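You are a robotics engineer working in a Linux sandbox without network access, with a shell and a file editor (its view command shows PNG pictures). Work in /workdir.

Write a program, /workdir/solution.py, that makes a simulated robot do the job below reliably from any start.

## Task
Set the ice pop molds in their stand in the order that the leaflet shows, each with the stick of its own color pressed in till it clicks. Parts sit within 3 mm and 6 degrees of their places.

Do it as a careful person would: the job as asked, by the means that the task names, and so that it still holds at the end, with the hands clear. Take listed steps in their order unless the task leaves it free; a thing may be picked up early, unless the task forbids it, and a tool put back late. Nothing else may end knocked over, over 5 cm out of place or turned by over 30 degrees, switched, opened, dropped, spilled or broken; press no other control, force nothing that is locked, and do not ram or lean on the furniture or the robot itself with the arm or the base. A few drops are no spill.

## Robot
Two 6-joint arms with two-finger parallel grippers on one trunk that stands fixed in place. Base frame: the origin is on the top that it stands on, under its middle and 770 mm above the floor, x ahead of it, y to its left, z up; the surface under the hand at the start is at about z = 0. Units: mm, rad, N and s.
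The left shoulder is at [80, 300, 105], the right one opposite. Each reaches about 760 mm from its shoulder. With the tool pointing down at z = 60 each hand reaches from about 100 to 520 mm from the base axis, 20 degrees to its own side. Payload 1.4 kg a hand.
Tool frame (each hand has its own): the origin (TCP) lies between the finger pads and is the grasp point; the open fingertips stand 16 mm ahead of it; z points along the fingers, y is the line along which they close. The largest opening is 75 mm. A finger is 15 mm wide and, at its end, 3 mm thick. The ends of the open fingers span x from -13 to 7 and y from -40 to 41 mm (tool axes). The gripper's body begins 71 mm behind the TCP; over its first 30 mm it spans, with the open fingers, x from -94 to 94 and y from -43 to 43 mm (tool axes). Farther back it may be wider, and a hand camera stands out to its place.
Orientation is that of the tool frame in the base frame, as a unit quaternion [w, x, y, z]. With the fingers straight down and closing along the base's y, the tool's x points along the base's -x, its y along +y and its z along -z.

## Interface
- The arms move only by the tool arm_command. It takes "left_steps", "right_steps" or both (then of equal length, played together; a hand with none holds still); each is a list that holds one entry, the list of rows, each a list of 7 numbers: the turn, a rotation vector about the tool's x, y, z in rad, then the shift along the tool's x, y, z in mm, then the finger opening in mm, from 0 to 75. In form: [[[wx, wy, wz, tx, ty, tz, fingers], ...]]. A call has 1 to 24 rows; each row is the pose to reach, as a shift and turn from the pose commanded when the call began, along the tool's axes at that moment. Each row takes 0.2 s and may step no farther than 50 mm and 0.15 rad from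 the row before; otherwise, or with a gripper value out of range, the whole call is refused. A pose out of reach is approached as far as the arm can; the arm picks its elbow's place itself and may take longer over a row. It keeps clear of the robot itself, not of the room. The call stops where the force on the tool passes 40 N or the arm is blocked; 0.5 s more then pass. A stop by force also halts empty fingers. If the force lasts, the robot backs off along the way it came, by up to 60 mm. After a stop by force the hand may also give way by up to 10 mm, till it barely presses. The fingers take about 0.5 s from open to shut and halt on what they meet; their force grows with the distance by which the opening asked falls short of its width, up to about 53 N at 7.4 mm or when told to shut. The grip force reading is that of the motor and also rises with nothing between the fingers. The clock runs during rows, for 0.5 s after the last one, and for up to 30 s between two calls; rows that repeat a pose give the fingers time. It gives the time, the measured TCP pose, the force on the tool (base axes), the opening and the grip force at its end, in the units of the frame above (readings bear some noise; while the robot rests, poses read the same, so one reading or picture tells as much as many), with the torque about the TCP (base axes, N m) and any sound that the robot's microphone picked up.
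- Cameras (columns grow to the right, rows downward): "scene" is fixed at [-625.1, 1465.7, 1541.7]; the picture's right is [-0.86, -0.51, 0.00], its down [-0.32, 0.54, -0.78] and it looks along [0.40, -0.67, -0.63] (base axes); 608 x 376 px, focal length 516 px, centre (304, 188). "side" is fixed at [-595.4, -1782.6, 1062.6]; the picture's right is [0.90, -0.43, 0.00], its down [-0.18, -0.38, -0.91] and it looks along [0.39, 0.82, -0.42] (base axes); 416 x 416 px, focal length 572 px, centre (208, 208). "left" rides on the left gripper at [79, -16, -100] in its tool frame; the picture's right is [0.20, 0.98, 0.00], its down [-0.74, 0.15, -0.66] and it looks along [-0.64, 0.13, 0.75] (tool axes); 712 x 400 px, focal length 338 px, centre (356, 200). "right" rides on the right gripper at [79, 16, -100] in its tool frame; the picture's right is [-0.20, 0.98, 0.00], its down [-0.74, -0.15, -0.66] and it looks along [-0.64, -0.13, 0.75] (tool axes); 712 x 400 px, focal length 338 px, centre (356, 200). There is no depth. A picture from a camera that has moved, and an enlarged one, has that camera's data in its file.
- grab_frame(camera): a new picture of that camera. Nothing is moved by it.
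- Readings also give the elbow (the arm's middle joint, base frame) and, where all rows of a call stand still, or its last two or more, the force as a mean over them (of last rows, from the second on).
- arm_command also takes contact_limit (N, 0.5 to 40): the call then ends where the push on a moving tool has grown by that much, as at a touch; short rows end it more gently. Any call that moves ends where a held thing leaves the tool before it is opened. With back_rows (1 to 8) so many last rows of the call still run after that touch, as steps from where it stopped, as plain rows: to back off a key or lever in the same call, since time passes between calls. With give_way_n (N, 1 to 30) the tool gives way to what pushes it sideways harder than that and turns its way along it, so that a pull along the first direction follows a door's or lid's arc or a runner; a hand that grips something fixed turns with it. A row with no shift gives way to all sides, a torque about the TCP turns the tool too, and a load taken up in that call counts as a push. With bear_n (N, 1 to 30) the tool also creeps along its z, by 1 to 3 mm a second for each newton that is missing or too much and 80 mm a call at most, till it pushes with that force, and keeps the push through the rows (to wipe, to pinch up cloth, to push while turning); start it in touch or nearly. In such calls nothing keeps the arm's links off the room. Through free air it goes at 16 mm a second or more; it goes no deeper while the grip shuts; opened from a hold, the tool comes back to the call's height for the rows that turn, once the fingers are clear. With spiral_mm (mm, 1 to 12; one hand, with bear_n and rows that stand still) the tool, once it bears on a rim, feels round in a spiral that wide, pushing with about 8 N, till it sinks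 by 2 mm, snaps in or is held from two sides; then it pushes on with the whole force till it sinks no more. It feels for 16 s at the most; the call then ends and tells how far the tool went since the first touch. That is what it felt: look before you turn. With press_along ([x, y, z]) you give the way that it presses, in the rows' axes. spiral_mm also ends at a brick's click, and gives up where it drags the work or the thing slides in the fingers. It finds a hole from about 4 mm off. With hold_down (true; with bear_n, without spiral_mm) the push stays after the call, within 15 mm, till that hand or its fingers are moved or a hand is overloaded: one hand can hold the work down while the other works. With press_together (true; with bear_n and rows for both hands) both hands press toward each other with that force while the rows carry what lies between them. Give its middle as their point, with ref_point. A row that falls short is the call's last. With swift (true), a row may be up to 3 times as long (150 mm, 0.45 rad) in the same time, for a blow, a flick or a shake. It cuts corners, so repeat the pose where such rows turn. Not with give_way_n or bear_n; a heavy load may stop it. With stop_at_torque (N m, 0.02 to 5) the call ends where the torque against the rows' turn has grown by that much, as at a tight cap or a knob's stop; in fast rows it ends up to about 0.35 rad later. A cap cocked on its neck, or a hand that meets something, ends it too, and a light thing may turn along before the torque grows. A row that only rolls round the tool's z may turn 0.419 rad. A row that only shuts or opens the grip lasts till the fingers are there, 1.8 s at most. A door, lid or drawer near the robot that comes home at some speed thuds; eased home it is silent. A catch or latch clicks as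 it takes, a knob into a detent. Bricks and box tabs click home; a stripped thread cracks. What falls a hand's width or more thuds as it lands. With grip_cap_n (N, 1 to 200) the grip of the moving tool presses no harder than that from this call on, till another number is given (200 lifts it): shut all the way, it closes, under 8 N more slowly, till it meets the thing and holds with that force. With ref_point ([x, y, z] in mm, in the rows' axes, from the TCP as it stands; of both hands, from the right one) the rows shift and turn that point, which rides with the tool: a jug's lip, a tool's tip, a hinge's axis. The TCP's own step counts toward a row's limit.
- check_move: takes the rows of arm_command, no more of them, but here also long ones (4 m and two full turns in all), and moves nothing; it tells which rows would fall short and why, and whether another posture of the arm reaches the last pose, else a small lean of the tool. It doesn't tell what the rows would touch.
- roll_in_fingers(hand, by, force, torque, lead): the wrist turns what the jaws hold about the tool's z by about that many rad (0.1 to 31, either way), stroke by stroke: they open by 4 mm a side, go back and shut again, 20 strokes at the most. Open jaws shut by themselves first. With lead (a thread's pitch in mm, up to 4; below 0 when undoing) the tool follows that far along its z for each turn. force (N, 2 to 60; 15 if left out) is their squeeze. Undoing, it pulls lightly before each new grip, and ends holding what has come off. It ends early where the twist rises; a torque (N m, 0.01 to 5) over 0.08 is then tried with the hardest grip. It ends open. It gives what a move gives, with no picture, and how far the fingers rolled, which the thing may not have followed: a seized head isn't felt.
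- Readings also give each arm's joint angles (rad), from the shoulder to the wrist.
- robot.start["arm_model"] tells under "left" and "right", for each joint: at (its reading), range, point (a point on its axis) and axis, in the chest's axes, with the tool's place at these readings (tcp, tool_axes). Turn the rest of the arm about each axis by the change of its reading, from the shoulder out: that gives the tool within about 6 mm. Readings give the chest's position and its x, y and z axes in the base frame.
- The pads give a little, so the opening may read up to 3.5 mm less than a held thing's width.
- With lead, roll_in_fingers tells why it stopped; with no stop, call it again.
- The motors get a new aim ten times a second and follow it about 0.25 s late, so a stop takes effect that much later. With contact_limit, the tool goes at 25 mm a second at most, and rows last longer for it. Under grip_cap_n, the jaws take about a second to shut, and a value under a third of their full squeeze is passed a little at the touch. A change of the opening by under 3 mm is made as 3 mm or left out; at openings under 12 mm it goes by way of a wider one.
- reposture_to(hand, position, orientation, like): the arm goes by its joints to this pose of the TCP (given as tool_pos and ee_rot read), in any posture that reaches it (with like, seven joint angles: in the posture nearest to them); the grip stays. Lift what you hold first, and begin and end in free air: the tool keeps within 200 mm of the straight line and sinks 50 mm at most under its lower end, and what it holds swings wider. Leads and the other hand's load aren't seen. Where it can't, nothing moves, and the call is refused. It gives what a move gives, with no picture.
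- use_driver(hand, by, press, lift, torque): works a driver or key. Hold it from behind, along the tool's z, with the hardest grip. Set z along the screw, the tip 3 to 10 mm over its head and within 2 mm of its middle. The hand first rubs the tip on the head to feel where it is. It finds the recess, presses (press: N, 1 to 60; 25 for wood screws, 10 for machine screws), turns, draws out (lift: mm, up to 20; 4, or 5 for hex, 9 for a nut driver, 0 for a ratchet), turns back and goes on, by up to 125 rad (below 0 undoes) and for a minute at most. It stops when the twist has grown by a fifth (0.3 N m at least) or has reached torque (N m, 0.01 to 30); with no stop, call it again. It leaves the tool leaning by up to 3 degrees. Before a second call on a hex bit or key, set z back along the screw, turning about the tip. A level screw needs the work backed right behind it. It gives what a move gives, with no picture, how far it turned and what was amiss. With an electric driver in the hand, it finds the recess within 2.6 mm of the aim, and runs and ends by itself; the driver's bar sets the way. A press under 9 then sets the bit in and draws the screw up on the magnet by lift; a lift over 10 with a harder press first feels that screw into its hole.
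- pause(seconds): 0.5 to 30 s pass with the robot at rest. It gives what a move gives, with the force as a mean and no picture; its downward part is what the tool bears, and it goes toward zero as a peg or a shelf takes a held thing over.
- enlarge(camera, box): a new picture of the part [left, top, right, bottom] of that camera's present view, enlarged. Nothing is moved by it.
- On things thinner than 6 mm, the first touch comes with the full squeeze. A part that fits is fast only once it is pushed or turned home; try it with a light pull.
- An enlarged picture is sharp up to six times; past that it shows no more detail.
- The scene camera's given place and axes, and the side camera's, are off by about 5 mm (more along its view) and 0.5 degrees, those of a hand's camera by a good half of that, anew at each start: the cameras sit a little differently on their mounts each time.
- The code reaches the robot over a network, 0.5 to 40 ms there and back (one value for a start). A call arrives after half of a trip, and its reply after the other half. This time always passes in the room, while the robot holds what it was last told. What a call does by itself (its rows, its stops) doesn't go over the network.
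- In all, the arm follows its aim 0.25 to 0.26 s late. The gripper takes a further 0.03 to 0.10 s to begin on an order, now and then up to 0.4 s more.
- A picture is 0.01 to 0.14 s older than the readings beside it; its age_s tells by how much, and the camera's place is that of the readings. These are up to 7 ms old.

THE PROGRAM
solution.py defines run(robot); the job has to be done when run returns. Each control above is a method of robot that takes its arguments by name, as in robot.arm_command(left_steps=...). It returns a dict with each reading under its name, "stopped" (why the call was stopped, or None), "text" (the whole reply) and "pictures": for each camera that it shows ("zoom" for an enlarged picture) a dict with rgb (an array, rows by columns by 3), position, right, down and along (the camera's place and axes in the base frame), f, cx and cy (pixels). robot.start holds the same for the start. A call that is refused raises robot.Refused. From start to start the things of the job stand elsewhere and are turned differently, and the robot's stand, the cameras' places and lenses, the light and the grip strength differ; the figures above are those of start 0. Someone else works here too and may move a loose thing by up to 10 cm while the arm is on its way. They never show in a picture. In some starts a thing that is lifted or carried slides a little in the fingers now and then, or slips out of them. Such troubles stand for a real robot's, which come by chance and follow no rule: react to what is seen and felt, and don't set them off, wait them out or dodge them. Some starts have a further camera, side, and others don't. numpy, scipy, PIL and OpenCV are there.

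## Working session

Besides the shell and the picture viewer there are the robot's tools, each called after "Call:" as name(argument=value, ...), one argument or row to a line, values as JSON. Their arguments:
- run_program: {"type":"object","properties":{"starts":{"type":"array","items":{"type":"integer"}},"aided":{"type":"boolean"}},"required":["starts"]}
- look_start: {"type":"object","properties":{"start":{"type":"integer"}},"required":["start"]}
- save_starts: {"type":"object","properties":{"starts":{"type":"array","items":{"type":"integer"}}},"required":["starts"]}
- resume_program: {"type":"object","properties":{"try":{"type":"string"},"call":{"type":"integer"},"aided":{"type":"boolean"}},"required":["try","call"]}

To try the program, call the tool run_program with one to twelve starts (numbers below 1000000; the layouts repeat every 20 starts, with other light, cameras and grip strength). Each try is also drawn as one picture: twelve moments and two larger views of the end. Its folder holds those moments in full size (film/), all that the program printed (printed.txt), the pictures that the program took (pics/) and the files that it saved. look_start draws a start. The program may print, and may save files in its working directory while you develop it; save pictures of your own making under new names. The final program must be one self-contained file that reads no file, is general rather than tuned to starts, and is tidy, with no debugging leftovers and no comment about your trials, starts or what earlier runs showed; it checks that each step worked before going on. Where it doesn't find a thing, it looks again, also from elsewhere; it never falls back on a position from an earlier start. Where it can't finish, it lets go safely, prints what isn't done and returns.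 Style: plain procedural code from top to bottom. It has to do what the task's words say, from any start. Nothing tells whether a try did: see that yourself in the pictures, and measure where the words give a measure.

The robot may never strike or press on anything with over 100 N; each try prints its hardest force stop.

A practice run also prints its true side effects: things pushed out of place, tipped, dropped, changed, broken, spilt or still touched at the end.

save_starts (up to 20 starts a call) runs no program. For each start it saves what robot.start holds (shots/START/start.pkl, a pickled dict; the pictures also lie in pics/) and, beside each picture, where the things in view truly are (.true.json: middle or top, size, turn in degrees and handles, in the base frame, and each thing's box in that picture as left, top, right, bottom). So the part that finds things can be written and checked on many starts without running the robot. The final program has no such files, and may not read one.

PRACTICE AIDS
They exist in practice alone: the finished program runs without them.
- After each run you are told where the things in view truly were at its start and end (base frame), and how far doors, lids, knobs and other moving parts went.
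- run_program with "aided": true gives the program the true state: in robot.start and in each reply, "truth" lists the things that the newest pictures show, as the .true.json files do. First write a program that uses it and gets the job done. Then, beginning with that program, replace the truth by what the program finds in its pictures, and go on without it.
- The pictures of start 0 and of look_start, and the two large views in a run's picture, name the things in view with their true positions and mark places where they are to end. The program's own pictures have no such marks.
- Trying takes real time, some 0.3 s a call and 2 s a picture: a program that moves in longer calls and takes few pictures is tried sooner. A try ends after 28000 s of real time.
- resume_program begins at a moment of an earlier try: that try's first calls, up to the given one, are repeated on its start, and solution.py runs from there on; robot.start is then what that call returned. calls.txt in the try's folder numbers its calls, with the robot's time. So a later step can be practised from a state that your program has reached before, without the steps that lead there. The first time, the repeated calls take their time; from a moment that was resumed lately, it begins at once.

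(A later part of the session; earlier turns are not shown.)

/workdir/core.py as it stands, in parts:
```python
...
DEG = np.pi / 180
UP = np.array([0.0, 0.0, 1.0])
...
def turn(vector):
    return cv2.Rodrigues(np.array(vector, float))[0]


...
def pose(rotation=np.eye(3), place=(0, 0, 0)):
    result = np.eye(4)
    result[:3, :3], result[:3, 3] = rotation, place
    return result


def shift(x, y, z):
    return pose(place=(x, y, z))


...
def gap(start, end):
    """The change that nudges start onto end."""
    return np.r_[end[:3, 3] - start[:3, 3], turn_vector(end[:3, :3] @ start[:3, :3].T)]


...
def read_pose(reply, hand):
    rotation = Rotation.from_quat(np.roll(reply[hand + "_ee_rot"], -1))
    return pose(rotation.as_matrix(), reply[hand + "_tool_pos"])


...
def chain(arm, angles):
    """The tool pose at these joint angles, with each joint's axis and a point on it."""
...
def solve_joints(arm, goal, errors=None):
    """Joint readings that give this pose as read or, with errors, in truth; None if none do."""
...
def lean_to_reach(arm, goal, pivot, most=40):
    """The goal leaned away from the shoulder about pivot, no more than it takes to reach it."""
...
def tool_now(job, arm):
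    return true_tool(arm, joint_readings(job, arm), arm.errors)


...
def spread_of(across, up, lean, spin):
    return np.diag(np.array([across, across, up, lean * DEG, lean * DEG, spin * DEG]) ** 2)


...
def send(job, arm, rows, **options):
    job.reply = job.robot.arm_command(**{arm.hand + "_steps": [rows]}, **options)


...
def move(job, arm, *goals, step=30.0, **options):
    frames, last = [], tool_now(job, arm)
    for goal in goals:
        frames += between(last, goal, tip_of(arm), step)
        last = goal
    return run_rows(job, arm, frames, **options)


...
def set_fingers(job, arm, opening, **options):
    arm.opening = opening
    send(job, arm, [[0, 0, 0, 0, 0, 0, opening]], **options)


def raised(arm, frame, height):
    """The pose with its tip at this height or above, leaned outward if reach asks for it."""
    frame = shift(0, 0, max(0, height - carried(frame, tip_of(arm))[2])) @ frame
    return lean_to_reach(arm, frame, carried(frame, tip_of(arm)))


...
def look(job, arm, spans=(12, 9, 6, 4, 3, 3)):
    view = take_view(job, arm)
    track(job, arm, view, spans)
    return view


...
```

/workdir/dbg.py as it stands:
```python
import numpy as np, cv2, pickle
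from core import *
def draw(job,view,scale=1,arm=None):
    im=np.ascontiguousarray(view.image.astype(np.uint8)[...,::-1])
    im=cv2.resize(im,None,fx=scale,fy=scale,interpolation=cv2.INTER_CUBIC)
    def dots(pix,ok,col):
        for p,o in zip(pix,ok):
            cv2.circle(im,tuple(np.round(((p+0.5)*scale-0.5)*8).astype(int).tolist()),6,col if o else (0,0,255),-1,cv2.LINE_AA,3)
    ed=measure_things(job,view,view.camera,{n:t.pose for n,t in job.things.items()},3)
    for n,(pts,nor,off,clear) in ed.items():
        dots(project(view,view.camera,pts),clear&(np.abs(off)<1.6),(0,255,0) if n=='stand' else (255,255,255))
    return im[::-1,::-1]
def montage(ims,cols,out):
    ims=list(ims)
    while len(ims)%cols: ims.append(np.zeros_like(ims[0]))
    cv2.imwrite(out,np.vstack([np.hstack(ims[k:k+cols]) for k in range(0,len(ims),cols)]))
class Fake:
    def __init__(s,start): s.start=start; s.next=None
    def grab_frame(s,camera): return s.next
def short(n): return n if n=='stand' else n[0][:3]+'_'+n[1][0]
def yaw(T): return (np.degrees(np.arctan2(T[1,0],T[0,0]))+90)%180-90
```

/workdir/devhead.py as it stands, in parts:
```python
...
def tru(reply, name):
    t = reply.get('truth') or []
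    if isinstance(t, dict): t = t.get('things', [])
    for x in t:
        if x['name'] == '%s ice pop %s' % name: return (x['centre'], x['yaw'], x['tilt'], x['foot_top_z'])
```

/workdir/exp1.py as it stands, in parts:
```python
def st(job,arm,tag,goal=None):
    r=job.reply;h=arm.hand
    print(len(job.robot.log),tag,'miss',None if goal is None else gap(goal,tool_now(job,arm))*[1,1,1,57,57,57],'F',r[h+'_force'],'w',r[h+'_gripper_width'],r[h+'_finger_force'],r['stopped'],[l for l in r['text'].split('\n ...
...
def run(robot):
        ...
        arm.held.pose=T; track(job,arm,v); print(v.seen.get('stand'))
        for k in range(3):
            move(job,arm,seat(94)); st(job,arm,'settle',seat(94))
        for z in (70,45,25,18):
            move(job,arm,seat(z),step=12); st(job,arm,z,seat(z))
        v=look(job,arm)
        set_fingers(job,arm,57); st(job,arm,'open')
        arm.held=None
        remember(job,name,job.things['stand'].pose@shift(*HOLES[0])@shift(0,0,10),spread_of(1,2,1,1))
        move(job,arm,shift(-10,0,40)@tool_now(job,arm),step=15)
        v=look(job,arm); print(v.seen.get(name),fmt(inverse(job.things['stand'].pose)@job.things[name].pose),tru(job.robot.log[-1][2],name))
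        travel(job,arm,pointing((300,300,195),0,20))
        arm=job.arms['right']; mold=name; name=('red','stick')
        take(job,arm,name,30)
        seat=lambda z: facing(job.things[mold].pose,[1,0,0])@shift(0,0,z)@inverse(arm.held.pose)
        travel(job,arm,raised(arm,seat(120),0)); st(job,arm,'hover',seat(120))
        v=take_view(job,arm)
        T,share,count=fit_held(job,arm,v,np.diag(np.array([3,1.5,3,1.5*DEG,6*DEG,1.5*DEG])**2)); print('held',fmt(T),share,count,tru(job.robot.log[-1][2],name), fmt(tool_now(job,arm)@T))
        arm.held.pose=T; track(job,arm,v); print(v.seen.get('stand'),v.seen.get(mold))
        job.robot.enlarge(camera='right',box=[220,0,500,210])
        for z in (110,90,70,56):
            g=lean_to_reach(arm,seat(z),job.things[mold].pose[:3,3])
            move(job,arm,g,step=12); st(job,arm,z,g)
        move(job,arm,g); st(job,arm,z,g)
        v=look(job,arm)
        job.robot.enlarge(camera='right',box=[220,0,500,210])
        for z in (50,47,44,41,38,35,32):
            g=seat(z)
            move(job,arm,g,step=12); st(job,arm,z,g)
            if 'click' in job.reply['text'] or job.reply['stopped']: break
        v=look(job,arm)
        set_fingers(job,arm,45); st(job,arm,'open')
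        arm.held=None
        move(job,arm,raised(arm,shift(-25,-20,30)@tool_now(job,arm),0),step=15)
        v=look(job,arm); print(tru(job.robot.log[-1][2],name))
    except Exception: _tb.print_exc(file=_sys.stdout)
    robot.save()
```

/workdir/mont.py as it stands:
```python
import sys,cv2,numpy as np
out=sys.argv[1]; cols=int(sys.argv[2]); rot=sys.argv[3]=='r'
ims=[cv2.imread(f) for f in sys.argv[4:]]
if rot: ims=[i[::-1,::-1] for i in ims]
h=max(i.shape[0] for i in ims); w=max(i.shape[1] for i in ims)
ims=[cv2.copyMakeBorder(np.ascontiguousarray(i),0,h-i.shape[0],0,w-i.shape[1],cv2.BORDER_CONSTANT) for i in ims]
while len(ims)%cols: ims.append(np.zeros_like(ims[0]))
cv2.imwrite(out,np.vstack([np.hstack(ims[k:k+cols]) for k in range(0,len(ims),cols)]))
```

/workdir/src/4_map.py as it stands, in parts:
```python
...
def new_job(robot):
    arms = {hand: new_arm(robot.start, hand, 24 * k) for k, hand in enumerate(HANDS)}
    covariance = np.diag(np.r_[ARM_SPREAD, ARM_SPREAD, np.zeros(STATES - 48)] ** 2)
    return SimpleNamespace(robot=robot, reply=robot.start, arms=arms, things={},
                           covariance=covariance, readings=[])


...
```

Call:
run_program(
  starts=[1],
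  aided=true,
)

```text
start 1: the program ran to its end; ended at 77 s after 81 calls; force stops 0; side effects: pop stick red is still touched; picture: runs/007_start1/film.png
truly, at the start (base frame, mm): red ice pop mold middle [315.0, 230.0, 53.0], turned -90.0 degrees; orange ice pop mold middle [237.0, 380.0, 53.0], turned -90.0 degrees; yellow ice pop mold middle [393.0, 305.0, 53.0], turned -90.0 degrees; green ice pop mold middle [237.0, 230.0, 53.0], turned -90.0 degrees; teal ice pop mold middle [315.0, 380.0, 53.0], turned -90.0 degrees; blue ice pop mold middle [393.0, 230.0, 53.0], turned -90.0 degrees; purple ice pop mold middle [237.0, 305.0, 53.0], turned -90.0 degrees; pink ice pop mold middle [393.0, 380.0, 53.0], turned -90.0 degrees; red ice pop stick middle [237.0, -360.0, 66.0], turned -90.0 degrees; orange ice pop stick middle [393.0, -285.0, 66.0], turned -90.0 degrees; yellow ice pop stick middle [316.0, -210.0, 66.0], turned -90.0 degrees; green ice pop stick middle [392.0, -360.0, 66.0], turned -90.0 degrees; teal ice pop stick middle [236.0, -210.0, 66.0], turned -90.0 degrees; blue ice pop stick middle [316.0, -360.0, 66.0], turned -90.0 degrees; purple ice pop stick middle [392.0, -210.0, 66.0], turned -90.0 degrees; pink ice pop stick middle [237.0, -285.0, 66.0], turned -90.0 degrees
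truly, at the end (base frame, mm): red ice pop mold middle [356.0, 108.0, 62.0], turned -90.0 degrees; orange ice pop mold middle [237.0, 380.0, 53.0], turned -90.0 degrees; yellow ice pop mold middle [393.0, 305.0, 53.0], turned -90.0 degrees; green ice pop mold middle [237.0, 230.0, 53.0], turned -90.0 degrees; teal ice pop mold middle [315.0, 380.0, 53.0], turned -90.0 degrees; blue ice pop mold middle [393.0, 230.0, 53.0], turned -90.0 degrees; purple ice pop mold middle [237.0, 305.0, 53.0], turned -90.0 degrees; pink ice pop mold middle [393.0, 380.0, 53.0], turned -90.0 degrees; red ice pop stick middle [354.0, 108.0, 97.0], turned -88.0 degrees; orange ice pop stick middle [393.0, -285.0, 66.0], turned -90.0 degrees; yellow ice pop stick middle [316.0, -210.0, 66.0], turned -90.0 degrees; green ice pop stick middle [392.0, -360.0, 66.0], turned -90.0 degrees; teal ice pop stick middle [236.0, -210.0, 66.0], turned -90.0 degrees; blue ice pop stick middle [316.0, -360.0, 66.0], turned -90.0 degrees; purple ice pop stick middle [392.0, -210.0, 66.0], turned -90.0 degrees; pink ice pop stick middle [237.0, -285.0, 66.0], turned -90.0 degrees
, -0.6, 0.4] w 48.6 14.1 None []
44 25 miss [-0.2 -0.8  0.4 -0.1  0.1 -0.4] F [0.8, -1.3, 0.6] w 48.6 14.7 None []
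45 18 miss [ 0.4  0.8 -0.8 -0.2 -0.4  0. ] F [0.6, -0.5, 0.7] w 48.6 14.4 None []
47 open miss None F [0.6, -1.3, -0.7] w 56.7 0.1 None []
(0.7142857142857143, 42) [33.  99.7  7. ] r[-0.4 -0.  -0.1] ([355.0, 110.0, 61.0], -90.0, 0, [17.0, 105.0])
(0.6847826086956522, 92)
53 down miss [ 1.6 -1.7  1.   0.  -0.  -0.1] F [0.4, 0.4, 0.8] w 39.9 0.0 None []
(0.7321428571428571, 112)
55 settle miss [-0.4  0.2 -0.8  0.2  0.1 -0.1] F [1.2, -0.7, 0.7] w 39.9 0.1 None []
56 settle miss [-0.1  0.7 -0.8  0.3  0.1  0.1] F [-0.5, -0.7, 0.2] w 39.9 0.0 None []
57 settle miss [ 0.3 -0.1  0.5 -0.4 -0.3  0. ] F [0.8, -2.0, 3.4] w 39.9 0.0 None []
58 closed miss [ 0.3 -0.5  0.3 -0.4 -0.3  0.1] F [-0.8, 0.4, -0.3] w 21.0 51.3 None []
expected [-8.6  0.4 -8. ] r[   0.3 -149.7    0.5]
59 lifted miss None F [-1.0, 2.8, -4.9] w 21.0 51.0 None []
held [-9.2 -0.1 -6.7] r[   0.8 -150.3   -0. ] 0.6972477064220184 109 ([237.0, -360.0, 110.0], -90.0, 0, [57.0, 163.0]) [ 239.7 -362.6  162.3] r[-0.5 -0.3 -0.1]
61 hover miss [ -6.7 -13.9  -0.8   7.5  -5.2   0.1] F [1.4, 3.5, 1.3] w 21.0 51.2 None []
held [-9.7 -0.5 -6.1] r[   1.4 -150.    -0.3] 0.7962962962962963 108 ([351.0, 103.0, 171.0], -89.0, 9, [114.0, 228.0]) [350.4  93.7 221.1] r[ 7.  -5.1 -0.2]
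(0.8418079096045198, 177) (1.0, 15)
64 110 miss [ 0.3  0.8 -0.4 -0.3  0.  -0.3] F [1.3, 1.5, 1.3] w 21.0 51.0 None []
65 90 miss [ 0.2  0.2 -3.7 -0.1 -0.2  0. ] F [4.2, 10.1, 5.0] w 21.0 50.6 None []
66 70 miss [-1.2  1.4  3.8  0.3 -0.1  0.2] F [-3.4, -6.0, -2.6] w 21.0 50.8 None []
67 56 miss [-0.4 -0.5 -0.5  0.   0.3  0.1] F [-3.8, -8.1, -3.5] w 21.0 51.1 None []
68 56 miss [ 0.2 -0.1  0.8  0.2  0.2  0.2] F [-1.9, -2.2, 0.0] w 21.0 51.1 None []
71 50 miss [ 1.  -0.9 -0.2 -0.1 -0.3 -0.2] F [-0.5, -1.1, -0.8] w 21.0 51.2 None []
72 47 miss [-0.3  0.4 -0.4 -0.2  0.1 -0.2] F [-1.7, -2.6, -0.5] w 21.0 51.5 None []
73 44 miss [-0.5  0.2  2.7  0.  -0.3  0.3] F [3.5, 6.3, 3.3] w 21.0 50.7 None []
74 41 miss [ 0.6 -1.   4.7  0.1 -0.3 -0.2] F [-0.2, -1.0, 0.8] w 21.0 51.2 None []
75 38 miss [ 0.4 -1.3  7.7  0.7 -0.5  0.1] F [0.5, 2.5, 5.4] w 21.0 51.2 None []
76 35 miss [ 0.1 -1.1 10.3  0.7 -0.5  0.1] F [1.2, 3.9, 8.7] w 21.0 51.2 None []
77 32 miss [-0.9 -0.7 12.3  0.9 -1.1  0.1] F [0.1, 1.0, 10.5] w 21.0 50.6 None []
79 open miss None F [-2.9, -3.2, 5.8] w 45.0 0.1 None ['heard: snap']
([354.0, 108.0, 97.0], -88.0, 4, [43.0, 152.0])
```

```bash
cd /workdir; head -24 runs/007_start1/printed.txt; ls runs/007_start1/pics/*.png | tail -16 | xargs -n1 basename | tr '\n' ' '; cd runs/007_start1/pics; python3 ../../../mont.py ../../../v/a.png 2 r $(ls 0[23456789]*_left.png | tail -6)
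```

```text
17 {('red', 'orange', 'yellow', 'green', 'teal', 'blue', 'purple', 'pink')} 5 [328.    8.8  95.1] r[-0.  -0.1 -0.1]
(0.7528089887640449, 89)
29 down miss [ 1.  -0.5  0.  -0.2 -0.1  0.1] F [2.2, -0.6, 2.0] w 66.9 0.1 None []
(0.8715596330275229, 109)
31 settle miss [-0.9 -0.  -1.8  0.1  0.2 -0.2] F [0.8, -0.2, -0.2] w 66.9 0.0 None []
32 settle miss [-1.   0.3 -1.5  0.1  0.2 -0.2] F [0.6, -0.6, -0.7] w 66.9 0.1 None []
33 settle miss [ 0.1  0.3  0.4  0.2 -0.   0.2] F [0.2, -0.7, 0.0] w 66.9 0.2 None []
34 closed miss [ 0.6  0.3  1.5  0.  -0.3  0.2] F [1.3, -1.3, 0.3] w 48.6 15.4 None []
expected [-2.1 -0.3  3.5] r[   0.2 -159.7   -0.1]
35 lifted miss None F [-1.1, -0.3, -1.9] w 48.6 14.5 None []
held [-1.4 -0.5  2.2] r[  -0.6 -160.8    0.6] 0.9619047619047619 105 ([315.0, 230.0, 97.0], -90.0, 0, [53.0, 141.0]) [315.6 228.6 141.2] r[ 0.5 -0.7  0.4]
37 hover miss [ 2.2  1.8  3.5 -0.4 -0.3 -0.2] F [1.4, -0.2, 1.9] w 48.6 14.7 None []
held [-2.6 -0.1  3.3] r[  -0.5 -160.1    0.2] 0.9811320754716981 106 ([358.0, 111.0, 154.0], -90.0, 1, [110.0, 199.0]) [361.1 110.4 197.8] r[-0.7  0.2 -0.2]
(1.0, 114)
39 settle miss [-0.2 -1.7 -2.6  0.2  0.4 -0. ] F [1.6, -0.5, 1.3] w 48.6 14.6 None []
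40 settle miss [-0.1 -0.9  0.   0.  -0.2  0.1] F [4.2, -2.9, 3.3] w 48.6 14.2 None []
41 settle miss [-0.5  0.3  0.1  0.  -0.2  0.2] F [-0.2, 0.2, 0.5] w 48.6 14.7 None []
42 70 miss [-0.5  0.2  1.4  0.2 -0.   0.1] F [3.4, -3.2, 2.0] w 48.6 14.5 None []
43 45 miss [-0.5  0.2 -0.2  0.3  0.1  0.1] F [1.1, -0.6, 0.4] w 48.6 14.1 None []
44 25 miss [-0.2 -0.8  0.4 -0.1  0.1 -0.4] F [0.8, -1.3, 0.6] w 48.6 14.7 None []
45 18 miss [ 0.4  0.8 -0.8 -0.2 -0.4  0. ] F [0.6, -0.5, 0.7] w 48.6 14.4 None []
47 open miss None F [0.6, -1.3, -0.7] w 56.7 0.1 None []
(0.7142857142857143, 42) [33.  99.7  7. ] r[-0.4 -0.  -0.1] ([355.0, 110.0, 61.0], -90.0, 0, [17.0, 105.0])
(0.6847826086956522, 92)
031_right.png 033_left.png 035_left.png 042_left.png 045_left.png 054_left.png 057_left.png 061_right.png 063_right.png 070_right.png 072_right.png 073_zoom.png 080_right.png 081_zoom.png 090_right.png 094_right.png 
```

View /workdir/v/a.png

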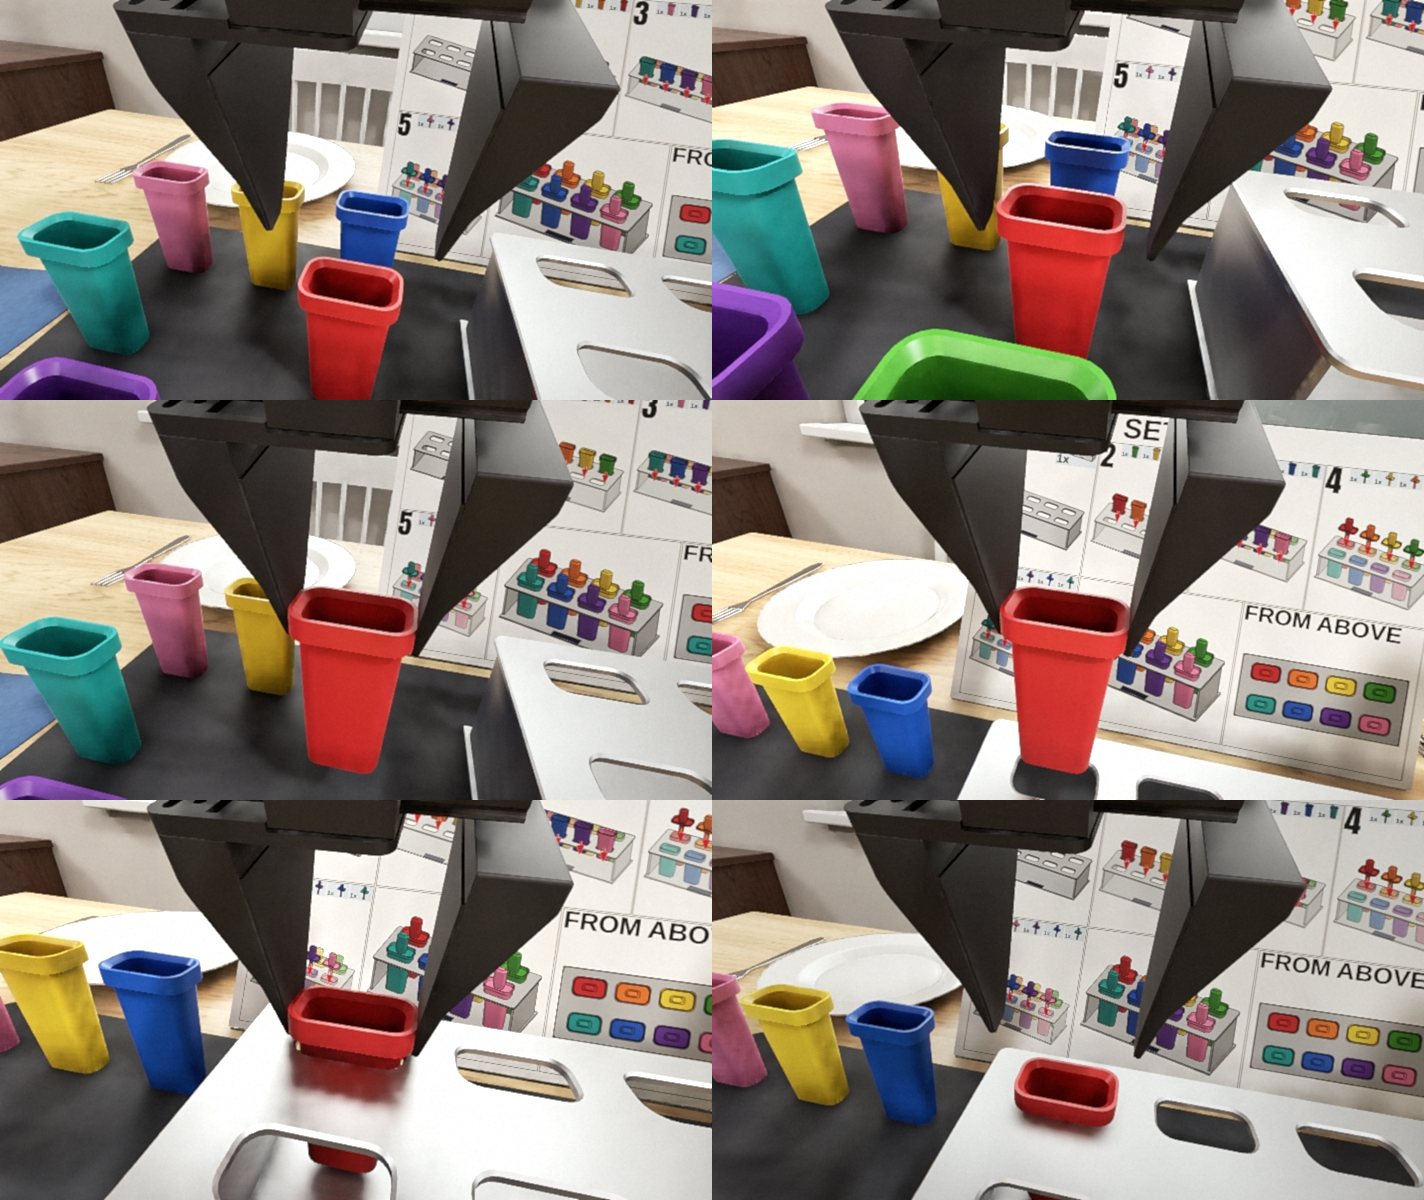

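```bash
cd /workdir/runs/007_start1/pics; python3 ../../../mont.py ../../../v/a.png 2 r 063_right.png 070_right.png 072_right.png 080_right.png 090_right.png 094_right.png;  python3 ../../../mont.py ../../../v/b.png 2 r 073_zoom.png 081_zoom.png
```

```text
(no output)
```

View /workdir/v/a.png

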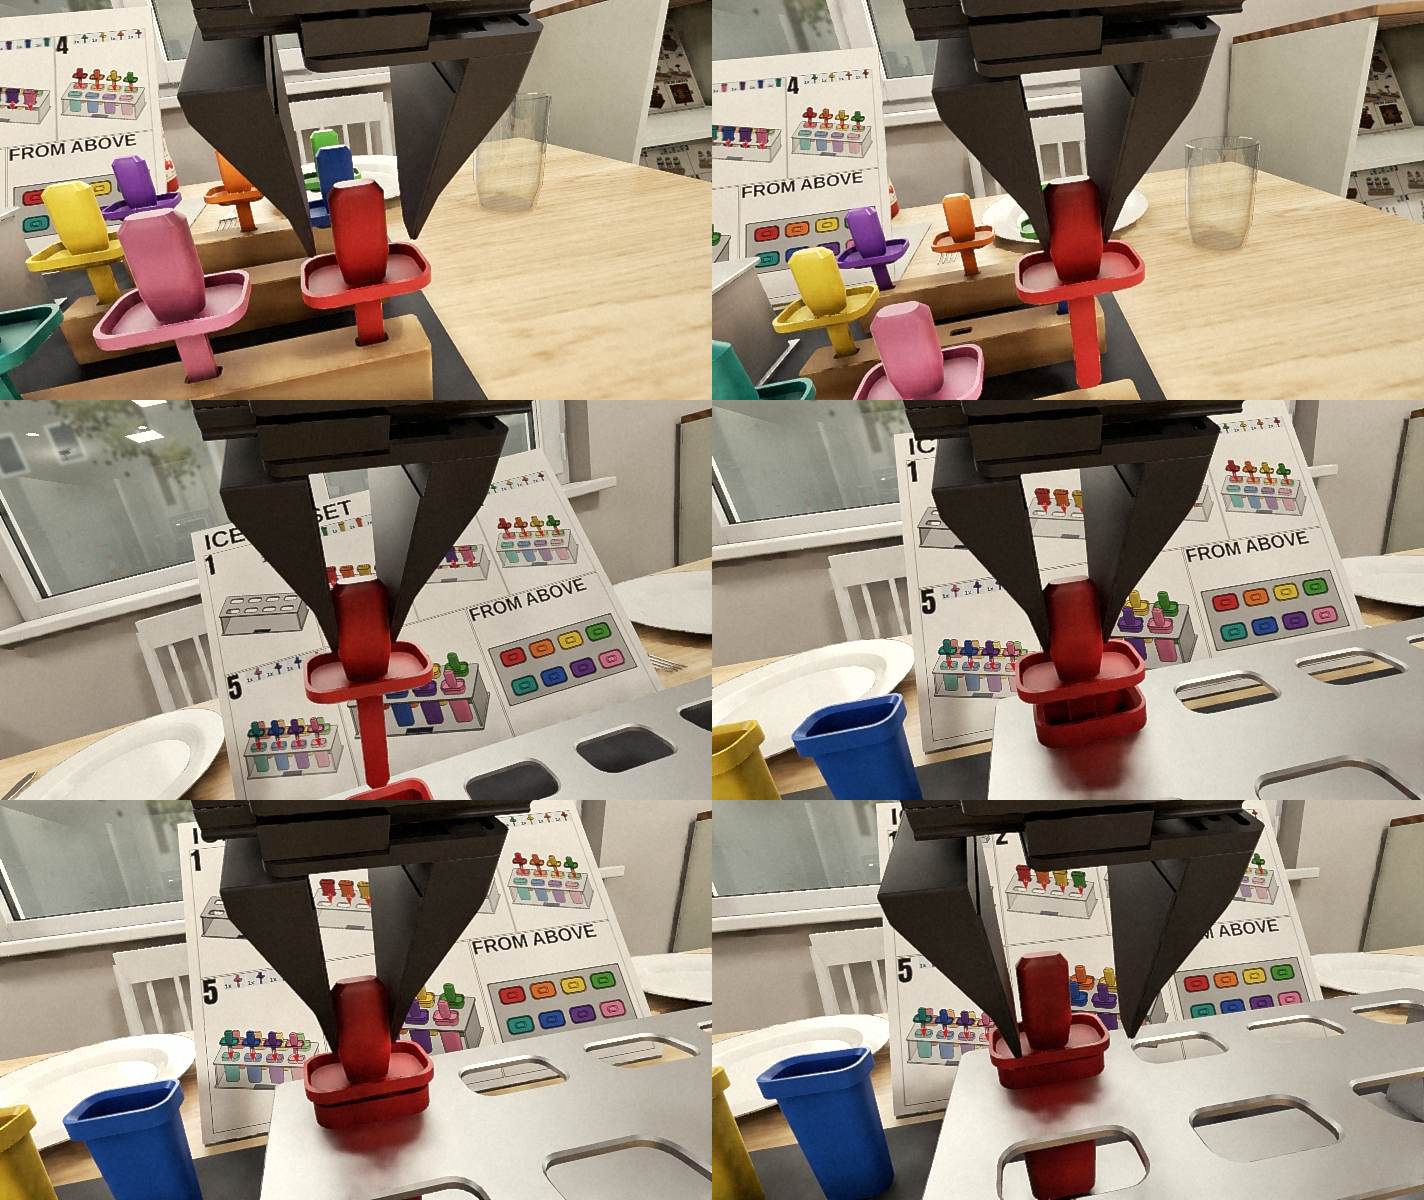

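View /workdir/v/b.png

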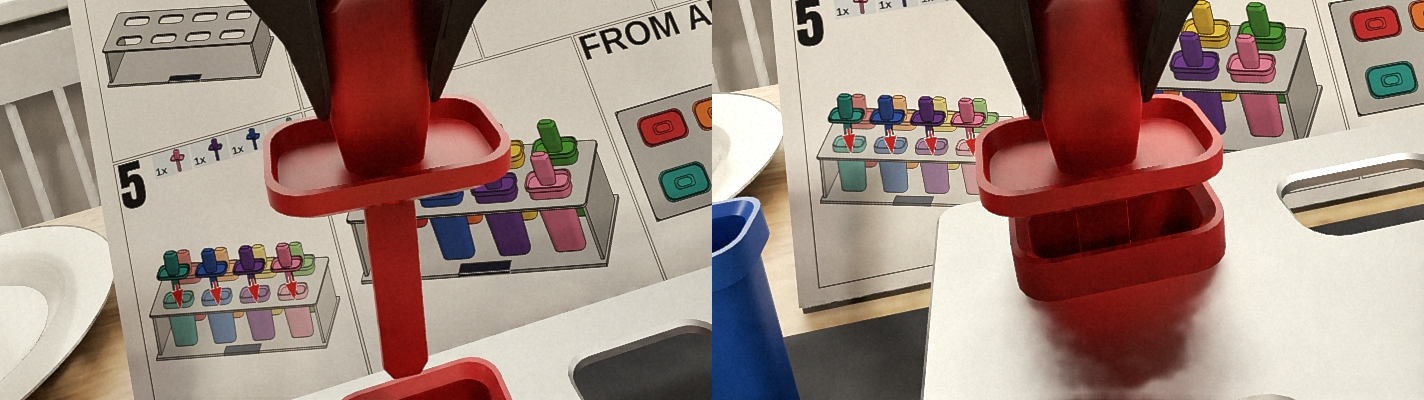

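```bash
cd /workdir; python3 - <<'EOF'
s=open('exp1.py').read()
a=s.index("        job.robot.enlarge(camera='right',box=[220,0,500,210])\n        for z in (110")
b=s.index("    except Exception")
s=s[:a]+'''        for z in (110,90,70,56,50):
            g=lean_to_reach(arm,seat(z),job.things[mold].pose[:3,3])
            move(job,arm,g,step=12); st(job,arm,z,g)
        move(job,arm,g); st(job,arm,z,g)
        for n in (5,10,15,20,25,30):
            down=(-UP@tool_now(job,arm)[:3,:3]).tolist()
            send(job,arm,[[0,0,0,0,0,0,0]]*6,bear_n=n,press_along=down); st(job,arm,'bear %d'%n,seat(41))
            if 'heard' in job.reply['text']: break
        job.robot.enlarge(camera='right',box=[220,0,500,210]); print(tru(job.robot.log[-1][2],name))
        v=look(job,arm); print(tru(job.robot.log[-1][2],name))
        job.reply=job.robot.pause(seconds=0.5); st(job,arm,'pause',seat(41))
        set_fingers(job,arm,40); st(job,arm,'open',seat(41))
        arm.held=None
        move(job,arm,raised(arm,shift(0,0,40)@tool_now(job,arm),0),step=15); st(job,arm,'up',seat(81))
        v=look(job,arm); print(tru(job.robot.log[-1][2],name))
'''+s[b:]
s=s.replace("spread_of(1,2,1,1))","spread_of(0.5,0.1,1,1))")
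open('exp1.py','w').write(s)
EOF
cat core.py devhead.py exp1.py > solution.py; python3 -c "import solution"
```

```text
(no output)
```

Call:
run_program(
  starts=[1,4],
  aided=true,
)

```text
start 1: the program ran to its end; ended at 83 s after 79 calls; force stops 1, the hardest at 40 N; side effects: none; picture: runs/008_start1/film.png
truly, at the start (base frame, mm): red ice pop mold middle [315.0, 230.0, 53.0], turned -90.0 degrees; orange ice pop mold middle [237.0, 380.0, 53.0], turned -90.0 degrees; yellow ice pop mold middle [393.0, 305.0, 53.0], turned -90.0 degrees; green ice pop mold middle [237.0, 230.0, 53.0], turned -90.0 degrees; teal ice pop mold middle [315.0, 380.0, 53.0], turned -90.0 degrees; blue ice pop mold middle [393.0, 230.0, 53.0], turned -90.0 degrees; purple ice pop mold middle [237.0, 305.0, 53.0], turned -90.0 degrees; pink ice pop mold middle [393.0, 380.0, 53.0], turned -90.0 degrees; red ice pop stick middle [237.0, -360.0, 66.0], turned -90.0 degrees; orange ice pop stick middle [393.0, -285.0, 66.0], turned -90.0 degrees; yellow ice pop stick middle [316.0, -210.0, 66.0], turned -90.0 degrees; green ice pop stick middle [392.0, -360.0, 66.0], turned -90.0 degrees; teal ice pop stick middle [236.0, -210.0, 66.0], turned -90.0 degrees; blue ice pop stick middle [316.0, -360.0, 66.0], turned -90.0 degrees; purple ice pop stick middle [392.0, -210.0, 66.0], turned -90.0 degrees; pink ice pop stick middle [237.0, -285.0, 66.0], turned -90.0 degrees
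truly, at the end (base frame, mm): red ice pop mold middle [356.0, 110.0, 61.0], turned -90.0 degrees; orange ice pop mold middle [237.0, 380.0, 53.0], turned -90.0 degrees; yellow ice pop mold middle [393.0, 305.0, 53.0], turned -90.0 degrees; green ice pop mold middle [237.0, 230.0, 53.0], turned -90.0 degrees; teal ice pop mold middle [315.0, 380.0, 53.0], turned -90.0 degrees; blue ice pop mold middle [393.0, 230.0, 53.0], turned -90.0 degrees; purple ice pop mold middle [237.0, 305.0, 53.0], turned -90.0 degrees; pink ice pop mold middle [393.0, 380.0, 53.0], turned -90.0 degrees; red ice pop stick middle [356.0, 111.0, 97.0], turned -87.0 degrees; orange ice pop stick middle [393.0, -285.0, 66.0], turned -90.0 degrees; yellow ice pop stick middle [316.0, -210.0, 66.0], turned -90.0 degrees; green ice pop stick middle [392.0, -360.0, 66.0], turned -90.0 degrees; teal ice pop stick middle [236.0, -210.0, 66.0], turned -90.0 degrees; blue ice pop stick middle [316.0, -360.0, 66.0], turned -90.0 degrees; purple ice pop stick middle [392.0, -210.0, 66.0], turned -90.0 degrees; pink ice pop stick middle [237.0, -285.0, 66.0], turned -90.0 degrees
.1   7.2  -5.5   0.3] F [1.6, 2.6, 2.0] w 21.0 50.4 None []
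held [-11.   -0.4  -7.8] r[   1.5 -150.7   -0.4] 0.8037383177570093 107 ([348.0, 102.0, 175.0], -89.0, 9, [118.0, 232.0]) [349.9  93.7 225.2] r[ 6.8 -5.8 -0.1]
(0.8406593406593407, 182) (0.6666666666666666, 18)
63 110 miss [ 0.   0.6 -2.5 -0.4  0.2 -0.2] F [-3.2, -6.6, -4.2] w 21.0 51.0 None []
64 90 miss [-1.   1.1 -2.4 -0.1  0.4  0.3] F [-2.8, -4.3, -1.8] w 21.0 50.4 None []
65 70 miss [ 0.5 -0.2  2.7  0.3 -0.3 -0.2] F [-0.3, 0.6, 1.9] w 21.0 51.0 None []
66 56 miss [ 0.4  1.1  1.9  0.4 -0.2  0.1] F [2.4, 4.8, 2.9] w 21.0 50.9 None []
67 50 miss [-0.1 -1.1 -4.2 -0.7  0.4 -0.1] F [0.7, 2.6, 1.2] w 21.0 51.1 None []
68 50 miss [ 0.  -0.8 -0.9  0.1 -0.1 -0.2] F [-2.8, -3.2, -1.6] w 21.0 50.6 None []
69 bear 5 miss [ 1.2 -0.2  3.   2.3 -1.7 -0.1] F [0.7, 2.3, 2.9] w 21.0 50.5 None []
70 bear 10 miss [ 1.5 -0.7  0.9  3.4 -2.6 -0. ] F [-3.3, -5.0, 2.6] w 21.0 50.8 None []
71 bear 15 miss [ 1.6 -0.2  0.1  4.7 -3.8  0.2] F [-1.3, -0.5, 11.9] w 21.0 51.1 None []
72 bear 20 miss [ 0.9 -0.6 -0.5  5.6 -5.3  0.6] F [-3.7, -1.6, 17.1] w 21.0 51.0 None []
73 bear 25 miss [ 0.6 -0.7 -1.2  6.4 -6.6  1.1] F [-4.3, -3.5, 21.0] w 21.0 50.8 None []
74 bear 30 miss [ 0.4 -0.1 -5.4  6.7 -7.9  1.1] F [-7.3, -5.5, 25.4] w 21.0 50.7 None []
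([356.0, 114.0, 100.0], -87.0, 9, [43.0, 157.0])
([356.0, 114.0, 100.0], -87.0, 9, [43.0, 157.0])
77 pause miss [ 0.5 -0.1 -5.5  6.8 -7.9  1.1] F [-6.8, -4.8, 24.4] w 21.0 50.8 None []
78 open miss [ 1.8  1.4 -5.3  6.7 -8.5  1.2] F [-3.7, -6.1, -1.8] w 32.7 0.0 stopped in row 1 (right hand): the force on the tool passed its limit at 40 N (the readings are from after the stop); the commanded pose is now the measured one ['heard: snap', 'stops so far: 1, the hardest at 40 N', 'stopped in row 1 (right hand): the force on the tool passed its limit at 40 N (the readings are from after the stop); the commanded pose is now the measured one']
Traceback (most recent call last):
  File "solution.py", line 1124, in run
    move(job,arm,raised(arm,shift(0,0,40)@tool_now(job,arm),0),step=15); st(job,arm,'up',seat(81))
                                                                                         ~~~~^^^^
  File "solution.py", line 1106, in <lambda>
    seat=lambda z: facing(job.things[mold].pose,[1,0,0])@shift(0,0,z)@inverse(arm.held.pose)
                                                                              ^^^^^^^^^^^^^
AttributeError: 'NoneType' object has no attribute 'pose'

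start 4: the program ran to its end; ended at 84 s after 79 calls; force stops 1, the hardest at 40 N; side effects: none; picture: runs/008_start4/film.png
truly, at the start (base frame, mm): red ice pop mold middle [315.0, 230.0, 53.0], turned -90.0 degrees; orange ice pop mold middle [237.0, 380.0, 53.0], turned -90.0 degrees; yellow ice pop mold middle [393.0, 305.0, 53.0], turned -90.0 degrees; green ice pop mold middle [237.0, 230.0, 53.0], turned -90.0 degrees; teal ice pop mold middle [315.0, 380.0, 53.0], turned -90.0 degrees; blue ice pop mold middle [393.0, 230.0, 53.0], turned -90.0 degrees; purple ice pop mold middle [237.0, 305.0, 53.0], turned -90.0 degrees; pink ice pop mold middle [393.0, 380.0, 53.0], turned -90.0 degrees; red ice pop stick middle [237.0, -360.0, 66.0], turned -90.0 degrees; orange ice pop stick middle [393.0, -285.0, 66.0], turned -90.0 degrees; yellow ice pop stick middle [316.0, -210.0, 66.0], turned -90.0 degrees; green ice pop stick middle [392.0, -360.0, 66.0], turned -90.0 degrees; teal ice pop stick middle [236.0, -210.0, 66.0], turned -90.0 degrees; blue ice pop stick middle [316.0, -360.0, 66.0], turned -90.0 degrees; purple ice pop stick middle [392.0, -210.0, 66.0], turned -90.0 degrees; pink ice pop stick middle [237.0, -285.0, 66.0], turned -90.0 degrees
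truly, at the end (base frame, mm): red ice pop mold middle [356.0, 109.0, 61.0], turned -90.0 degrees; orange ice pop mold middle [237.0, 380.0, 53.0], turned -90.0 degrees; yellow ice pop mold middle [393.0, 305.0, 53.0], turned -90.0 degrees; green ice pop mold middle [237.0, 230.0, 53.0], turned -90.0 degrees; teal ice pop mold middle [315.0, 380.0, 53.0], turned -90.0 degrees; blue ice pop mold middle [393.0, 230.0, 53.0], turned -90.0 degrees; purple ice pop mold middle [237.0, 305.0, 53.0], turned -90.0 degrees; pink ice pop mold middle [393.0, 380.0, 53.0], turned -90.0 degrees; red ice pop stick middle [356.0, 110.0, 97.0], turned -89.0 degrees; orange ice pop stick middle [393.0, -285.0, 66.0], turned -90.0 degrees; yellow ice pop stick middle [316.0, -210.0, 66.0], turned -90.0 degrees; green ice pop stick middle [392.0, -360.0, 66.0], turned -90.0 degrees; teal ice pop stick middle [236.0, -210.0, 66.0], turned -90.0 degrees; blue ice pop stick middle [316.0, -360.0, 66.0], turned -90.0 degrees; purple ice pop stick middle [392.0, -210.0, 66.0], turned -90.0 degrees; pink ice pop stick middle [237.0, -285.0, 66.0], turned -90.0 degrees
r miss [ -6.5 -12.1  -0.1   7.8  -5.3  -0.1] F [-2.6, -4.6, -3.0] w 21.2 50.7 None []
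held [-9.2 -0.8 -5.9] r[   2.5 -150.4    0.1] 0.7982456140350878 114 ([349.0, 103.0, 175.0], -90.0, 9, [117.0, 232.0]) [348.3  91.3 225.1] r[ 7.9 -5.6 -0.5]
(0.9698795180722891, 166) (1.0, 12)
63 110 miss [-0.6 -0.5 -1.2 -0.5  0.2 -0.2] F [1.5, 3.9, 1.2] w 21.2 50.7 None []
64 90 miss [-1.  -0.   0.9 -0.2  0.1  0.2] F [-2.4, -4.9, -2.9] w 21.2 51.0 None []
65 70 miss [-0.6  0.6 -0.8  0.1  0.1  0.2] F [4.3, 7.9, 3.8] w 21.2 51.4 None []
66 56 miss [ 0.9  0.3  2.9  0.3 -0.3 -0.2] F [-1.5, -3.1, -2.2] w 21.2 50.9 None []
67 50 miss [-0.4  0.  -0.6  0.   0.1 -0.1] F [-2.3, -3.9, -1.9] w 21.2 51.7 None []
68 50 miss [-0.3 -0.5 -0.5 -0.1  0.1 -0.1] F [-3.4, -6.8, -3.1] w 21.2 51.4 None []
69 bear 5 miss [-0.7 -1.4  5.9  2.  -1.3 -0. ] F [1.4, 2.1, 5.2] w 21.2 51.2 None []
70 bear 10 miss [-1.  -1.8  5.5  3.  -2.3  0.1] F [-0.5, 0.7, 8.5] w 21.2 51.1 None []
71 bear 15 miss [-1.8 -1.9  4.7  3.7 -3.6  0.4] F [-2.6, -1.2, 12.3] w 21.2 51.3 None []
72 bear 20 miss [ 1.3  0.9  0.8  5.2 -5.3  0.3] F [-2.4, -1.5, 14.7] w 21.2 51.2 None []
73 bear 25 miss [ 0.5  0.6 -0.3  6.2 -7.   0.4] F [-5.5, -3.0, 19.7] w 21.2 51.8 None []
74 bear 30 miss [ 0.   1.4 -5.   6.4 -8.7  0.7] F [-6.2, -5.0, 25.8] w 21.2 50.8 None []
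([355.0, 115.0, 100.0], -88.0, 9, [43.0, 157.0])
([355.0, 115.0, 100.0], -88.0, 9, [43.0, 157.0])
77 pause miss [-1.6  1.9 -1.6  6.5 -9.6  0.7] F [-6.2, -4.0, 25.4] w 21.2 51.0 None []
78 open miss [ -0.2   3.6  -1.6   6.7 -10.3   0.9] F [-1.8, -2.7, -1.4] w 32.2 0.1 stopped in row 1 (right hand): the force on the tool passed its limit at 40 N (the readings are from after the stop); the commanded pose is now the measured one ['stops so far: 1, the hardest at 40 N', 'stopped in row 1 (right hand): the force on the tool passed its limit at 40 N (the readings are from after the stop); the commanded pose is now the measured one']
Traceback (most recent call last):
  File "solution.py", line 1124, in run
    move(job,arm,raised(arm,shift(0,0,40)@tool_now(job,arm),0),step=15); st(job,arm,'up',seat(81))
                                                                                         ~~~~^^^^
  File "solution.py", line 1106, in <lambda>
    seat=lambda z: facing(job.things[mold].pose,[1,0,0])@shift(0,0,z)@inverse(arm.held.pose)
                                                                              ^^^^^^^^^^^^^
AttributeError: 'NoneType' object has no attribute 'pose'
```

```bash
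cd /workdir; cat > t15.py <<'EOF'
from dbg import *
np.set_printoptions(precision=2,suppress=True,linewidth=200)
start,log=pickle.load(open('runs/007_start1/log.pkl','rb'))
job=new_job(Fake(start))
for h,arm in job.arms.items():
    aim=read_pose(start,h); D=[];Tq=[]
    for i,(name,kw,r) in enumerate(log):
        if name!='arm_command' or h+'_steps' not in kw: continue
        row=kw[h+'_steps'][0][-1]
        aim=aim@pose(turn(row[:3]),row[3:6])
        qc=solve_joints(arm,aim); q=solve_joints(arm,read_pose(r,h))
        tool,axes,points=chain(arm,q)
        J=np.c_[np.cross(axes,tool[:3,3]-points)/1000,axes]
        tau=J@np.r_[r[h+'_force'],r[h+'_moment']]
        D.append(qc-q);Tq.append(tau)
        if h=='right' and i>55: print(i,(qc-q)/DEG,tau,q[3].round(3),gap(read_pose(r,h),aim)[:3])
    D=np.array(D);Tq=np.array(Tq)
    print(h,[np.polyfit(D[:,j],-Tq[:,j],1).round(2).tolist() for j in range(6)],[np.corrcoef(D[:,j],-Tq[:,j])[0,1].round(2) for j in range(6)], D.std(0)/DEG, D.mean(0)/DEG)
EOF
python3 t15.py; cd runs; python3 ../mont.py ../v/a.png 2 r $(ls 008_start1/pics/*zoom.png) $(ls 008_start4/pics/*zoom.png); ls 008_start1/film
```

```text
left [[18.66, -0.01], [-13.63, 0.05], [74.18, 0.53], [-37.97, 0.34], [-4.56, 0.02], [5.28, -0.01]] [np.float64(0.45), np.float64(-0.17), np.float64(0.61), np.float64(-0.37), np.float64(-0.21), np.float64(0.36)] [0.2  0.25 0.34 0.24 0.23 0.23] [-0.04 -0.06 -0.13  0.09 -0.07 -0.  ]
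56 [ 0.1  -0.01  0.13 -0.24  0.12  0.29] [-0.23 -0.57 -1.45 -0.63  0.14 -0.13] 0.948 [ 0.47 -0.01 -0.41]
57 [ 0.25 -0.06  0.1  -0.21  0.21  0.53] [ 0.04  0.05  0.28  0.23  0.   -0.01] 0.947 [ 0.47  0.39 -0.21]
58 [ 0.38  0.21 -0.21 -0.16  0.22  0.42] [ 0.33  0.63  1.84  0.78 -0.22  0.17] 1.105 [1.47 0.27 0.74]
60 [ 0.19  1.71 -3.11  1.67  0.34  0.27] [ 0.43 -0.17 -0.69 -0.91 -0.09  0.14] 1.429 [ 0.17  1.88 -0.16]
63 [ 0.09  0.09 -0.14 -0.12  0.06 -0.03] [-0.07 -0.37 -0.51 -0.49  0.06  0.03] 1.464 [-0.08  1.06  0.17]
64 [ 0.01  0.99 -2.73  1.59 -0.2   0.04] [ 1.15 -1.45 -2.73 -2.75 -0.18  0.44] 1.356 [-0.21  0.94  3.9 ]
65 [-0.16  0.91 -1.82  1.03 -0.12 -0.  ] [-0.35  0.75  1.41  1.7  -0.03 -0.2 ] 1.481 [ 0.97 -0.44  0.03]
66 [-0.07  0.94 -1.91  1.02  0.18  0.1 ] [-0.72  1.23  2.06  2.23  0.1  -0.4 ] 1.44 [1.28 0.07 0.59]
67 [ 0.07  1.27 -2.35  1.35  0.52  0.3 ] [ 0.14 -0.14  0.35  0.66 -0.04 -0.09] 1.44 [ 1.05  0.2  -0.16]
00_0s.png
01_6s.png
02_20s.png
03_27s.png
04_32s.png
05_39s.png
06_51s.png
07_57s.png
08_64s.png
09_70s.png
10_80s.png
11_83s.pngTraceback (most recent call last):
  File "/workdir/t15.py", line 15, in <module>
    D.append(qc-q);Tq.append(tau)
             ~~^~
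TypeError: unsupported operand type(s) for -: 'NoneType' and 'float'
```

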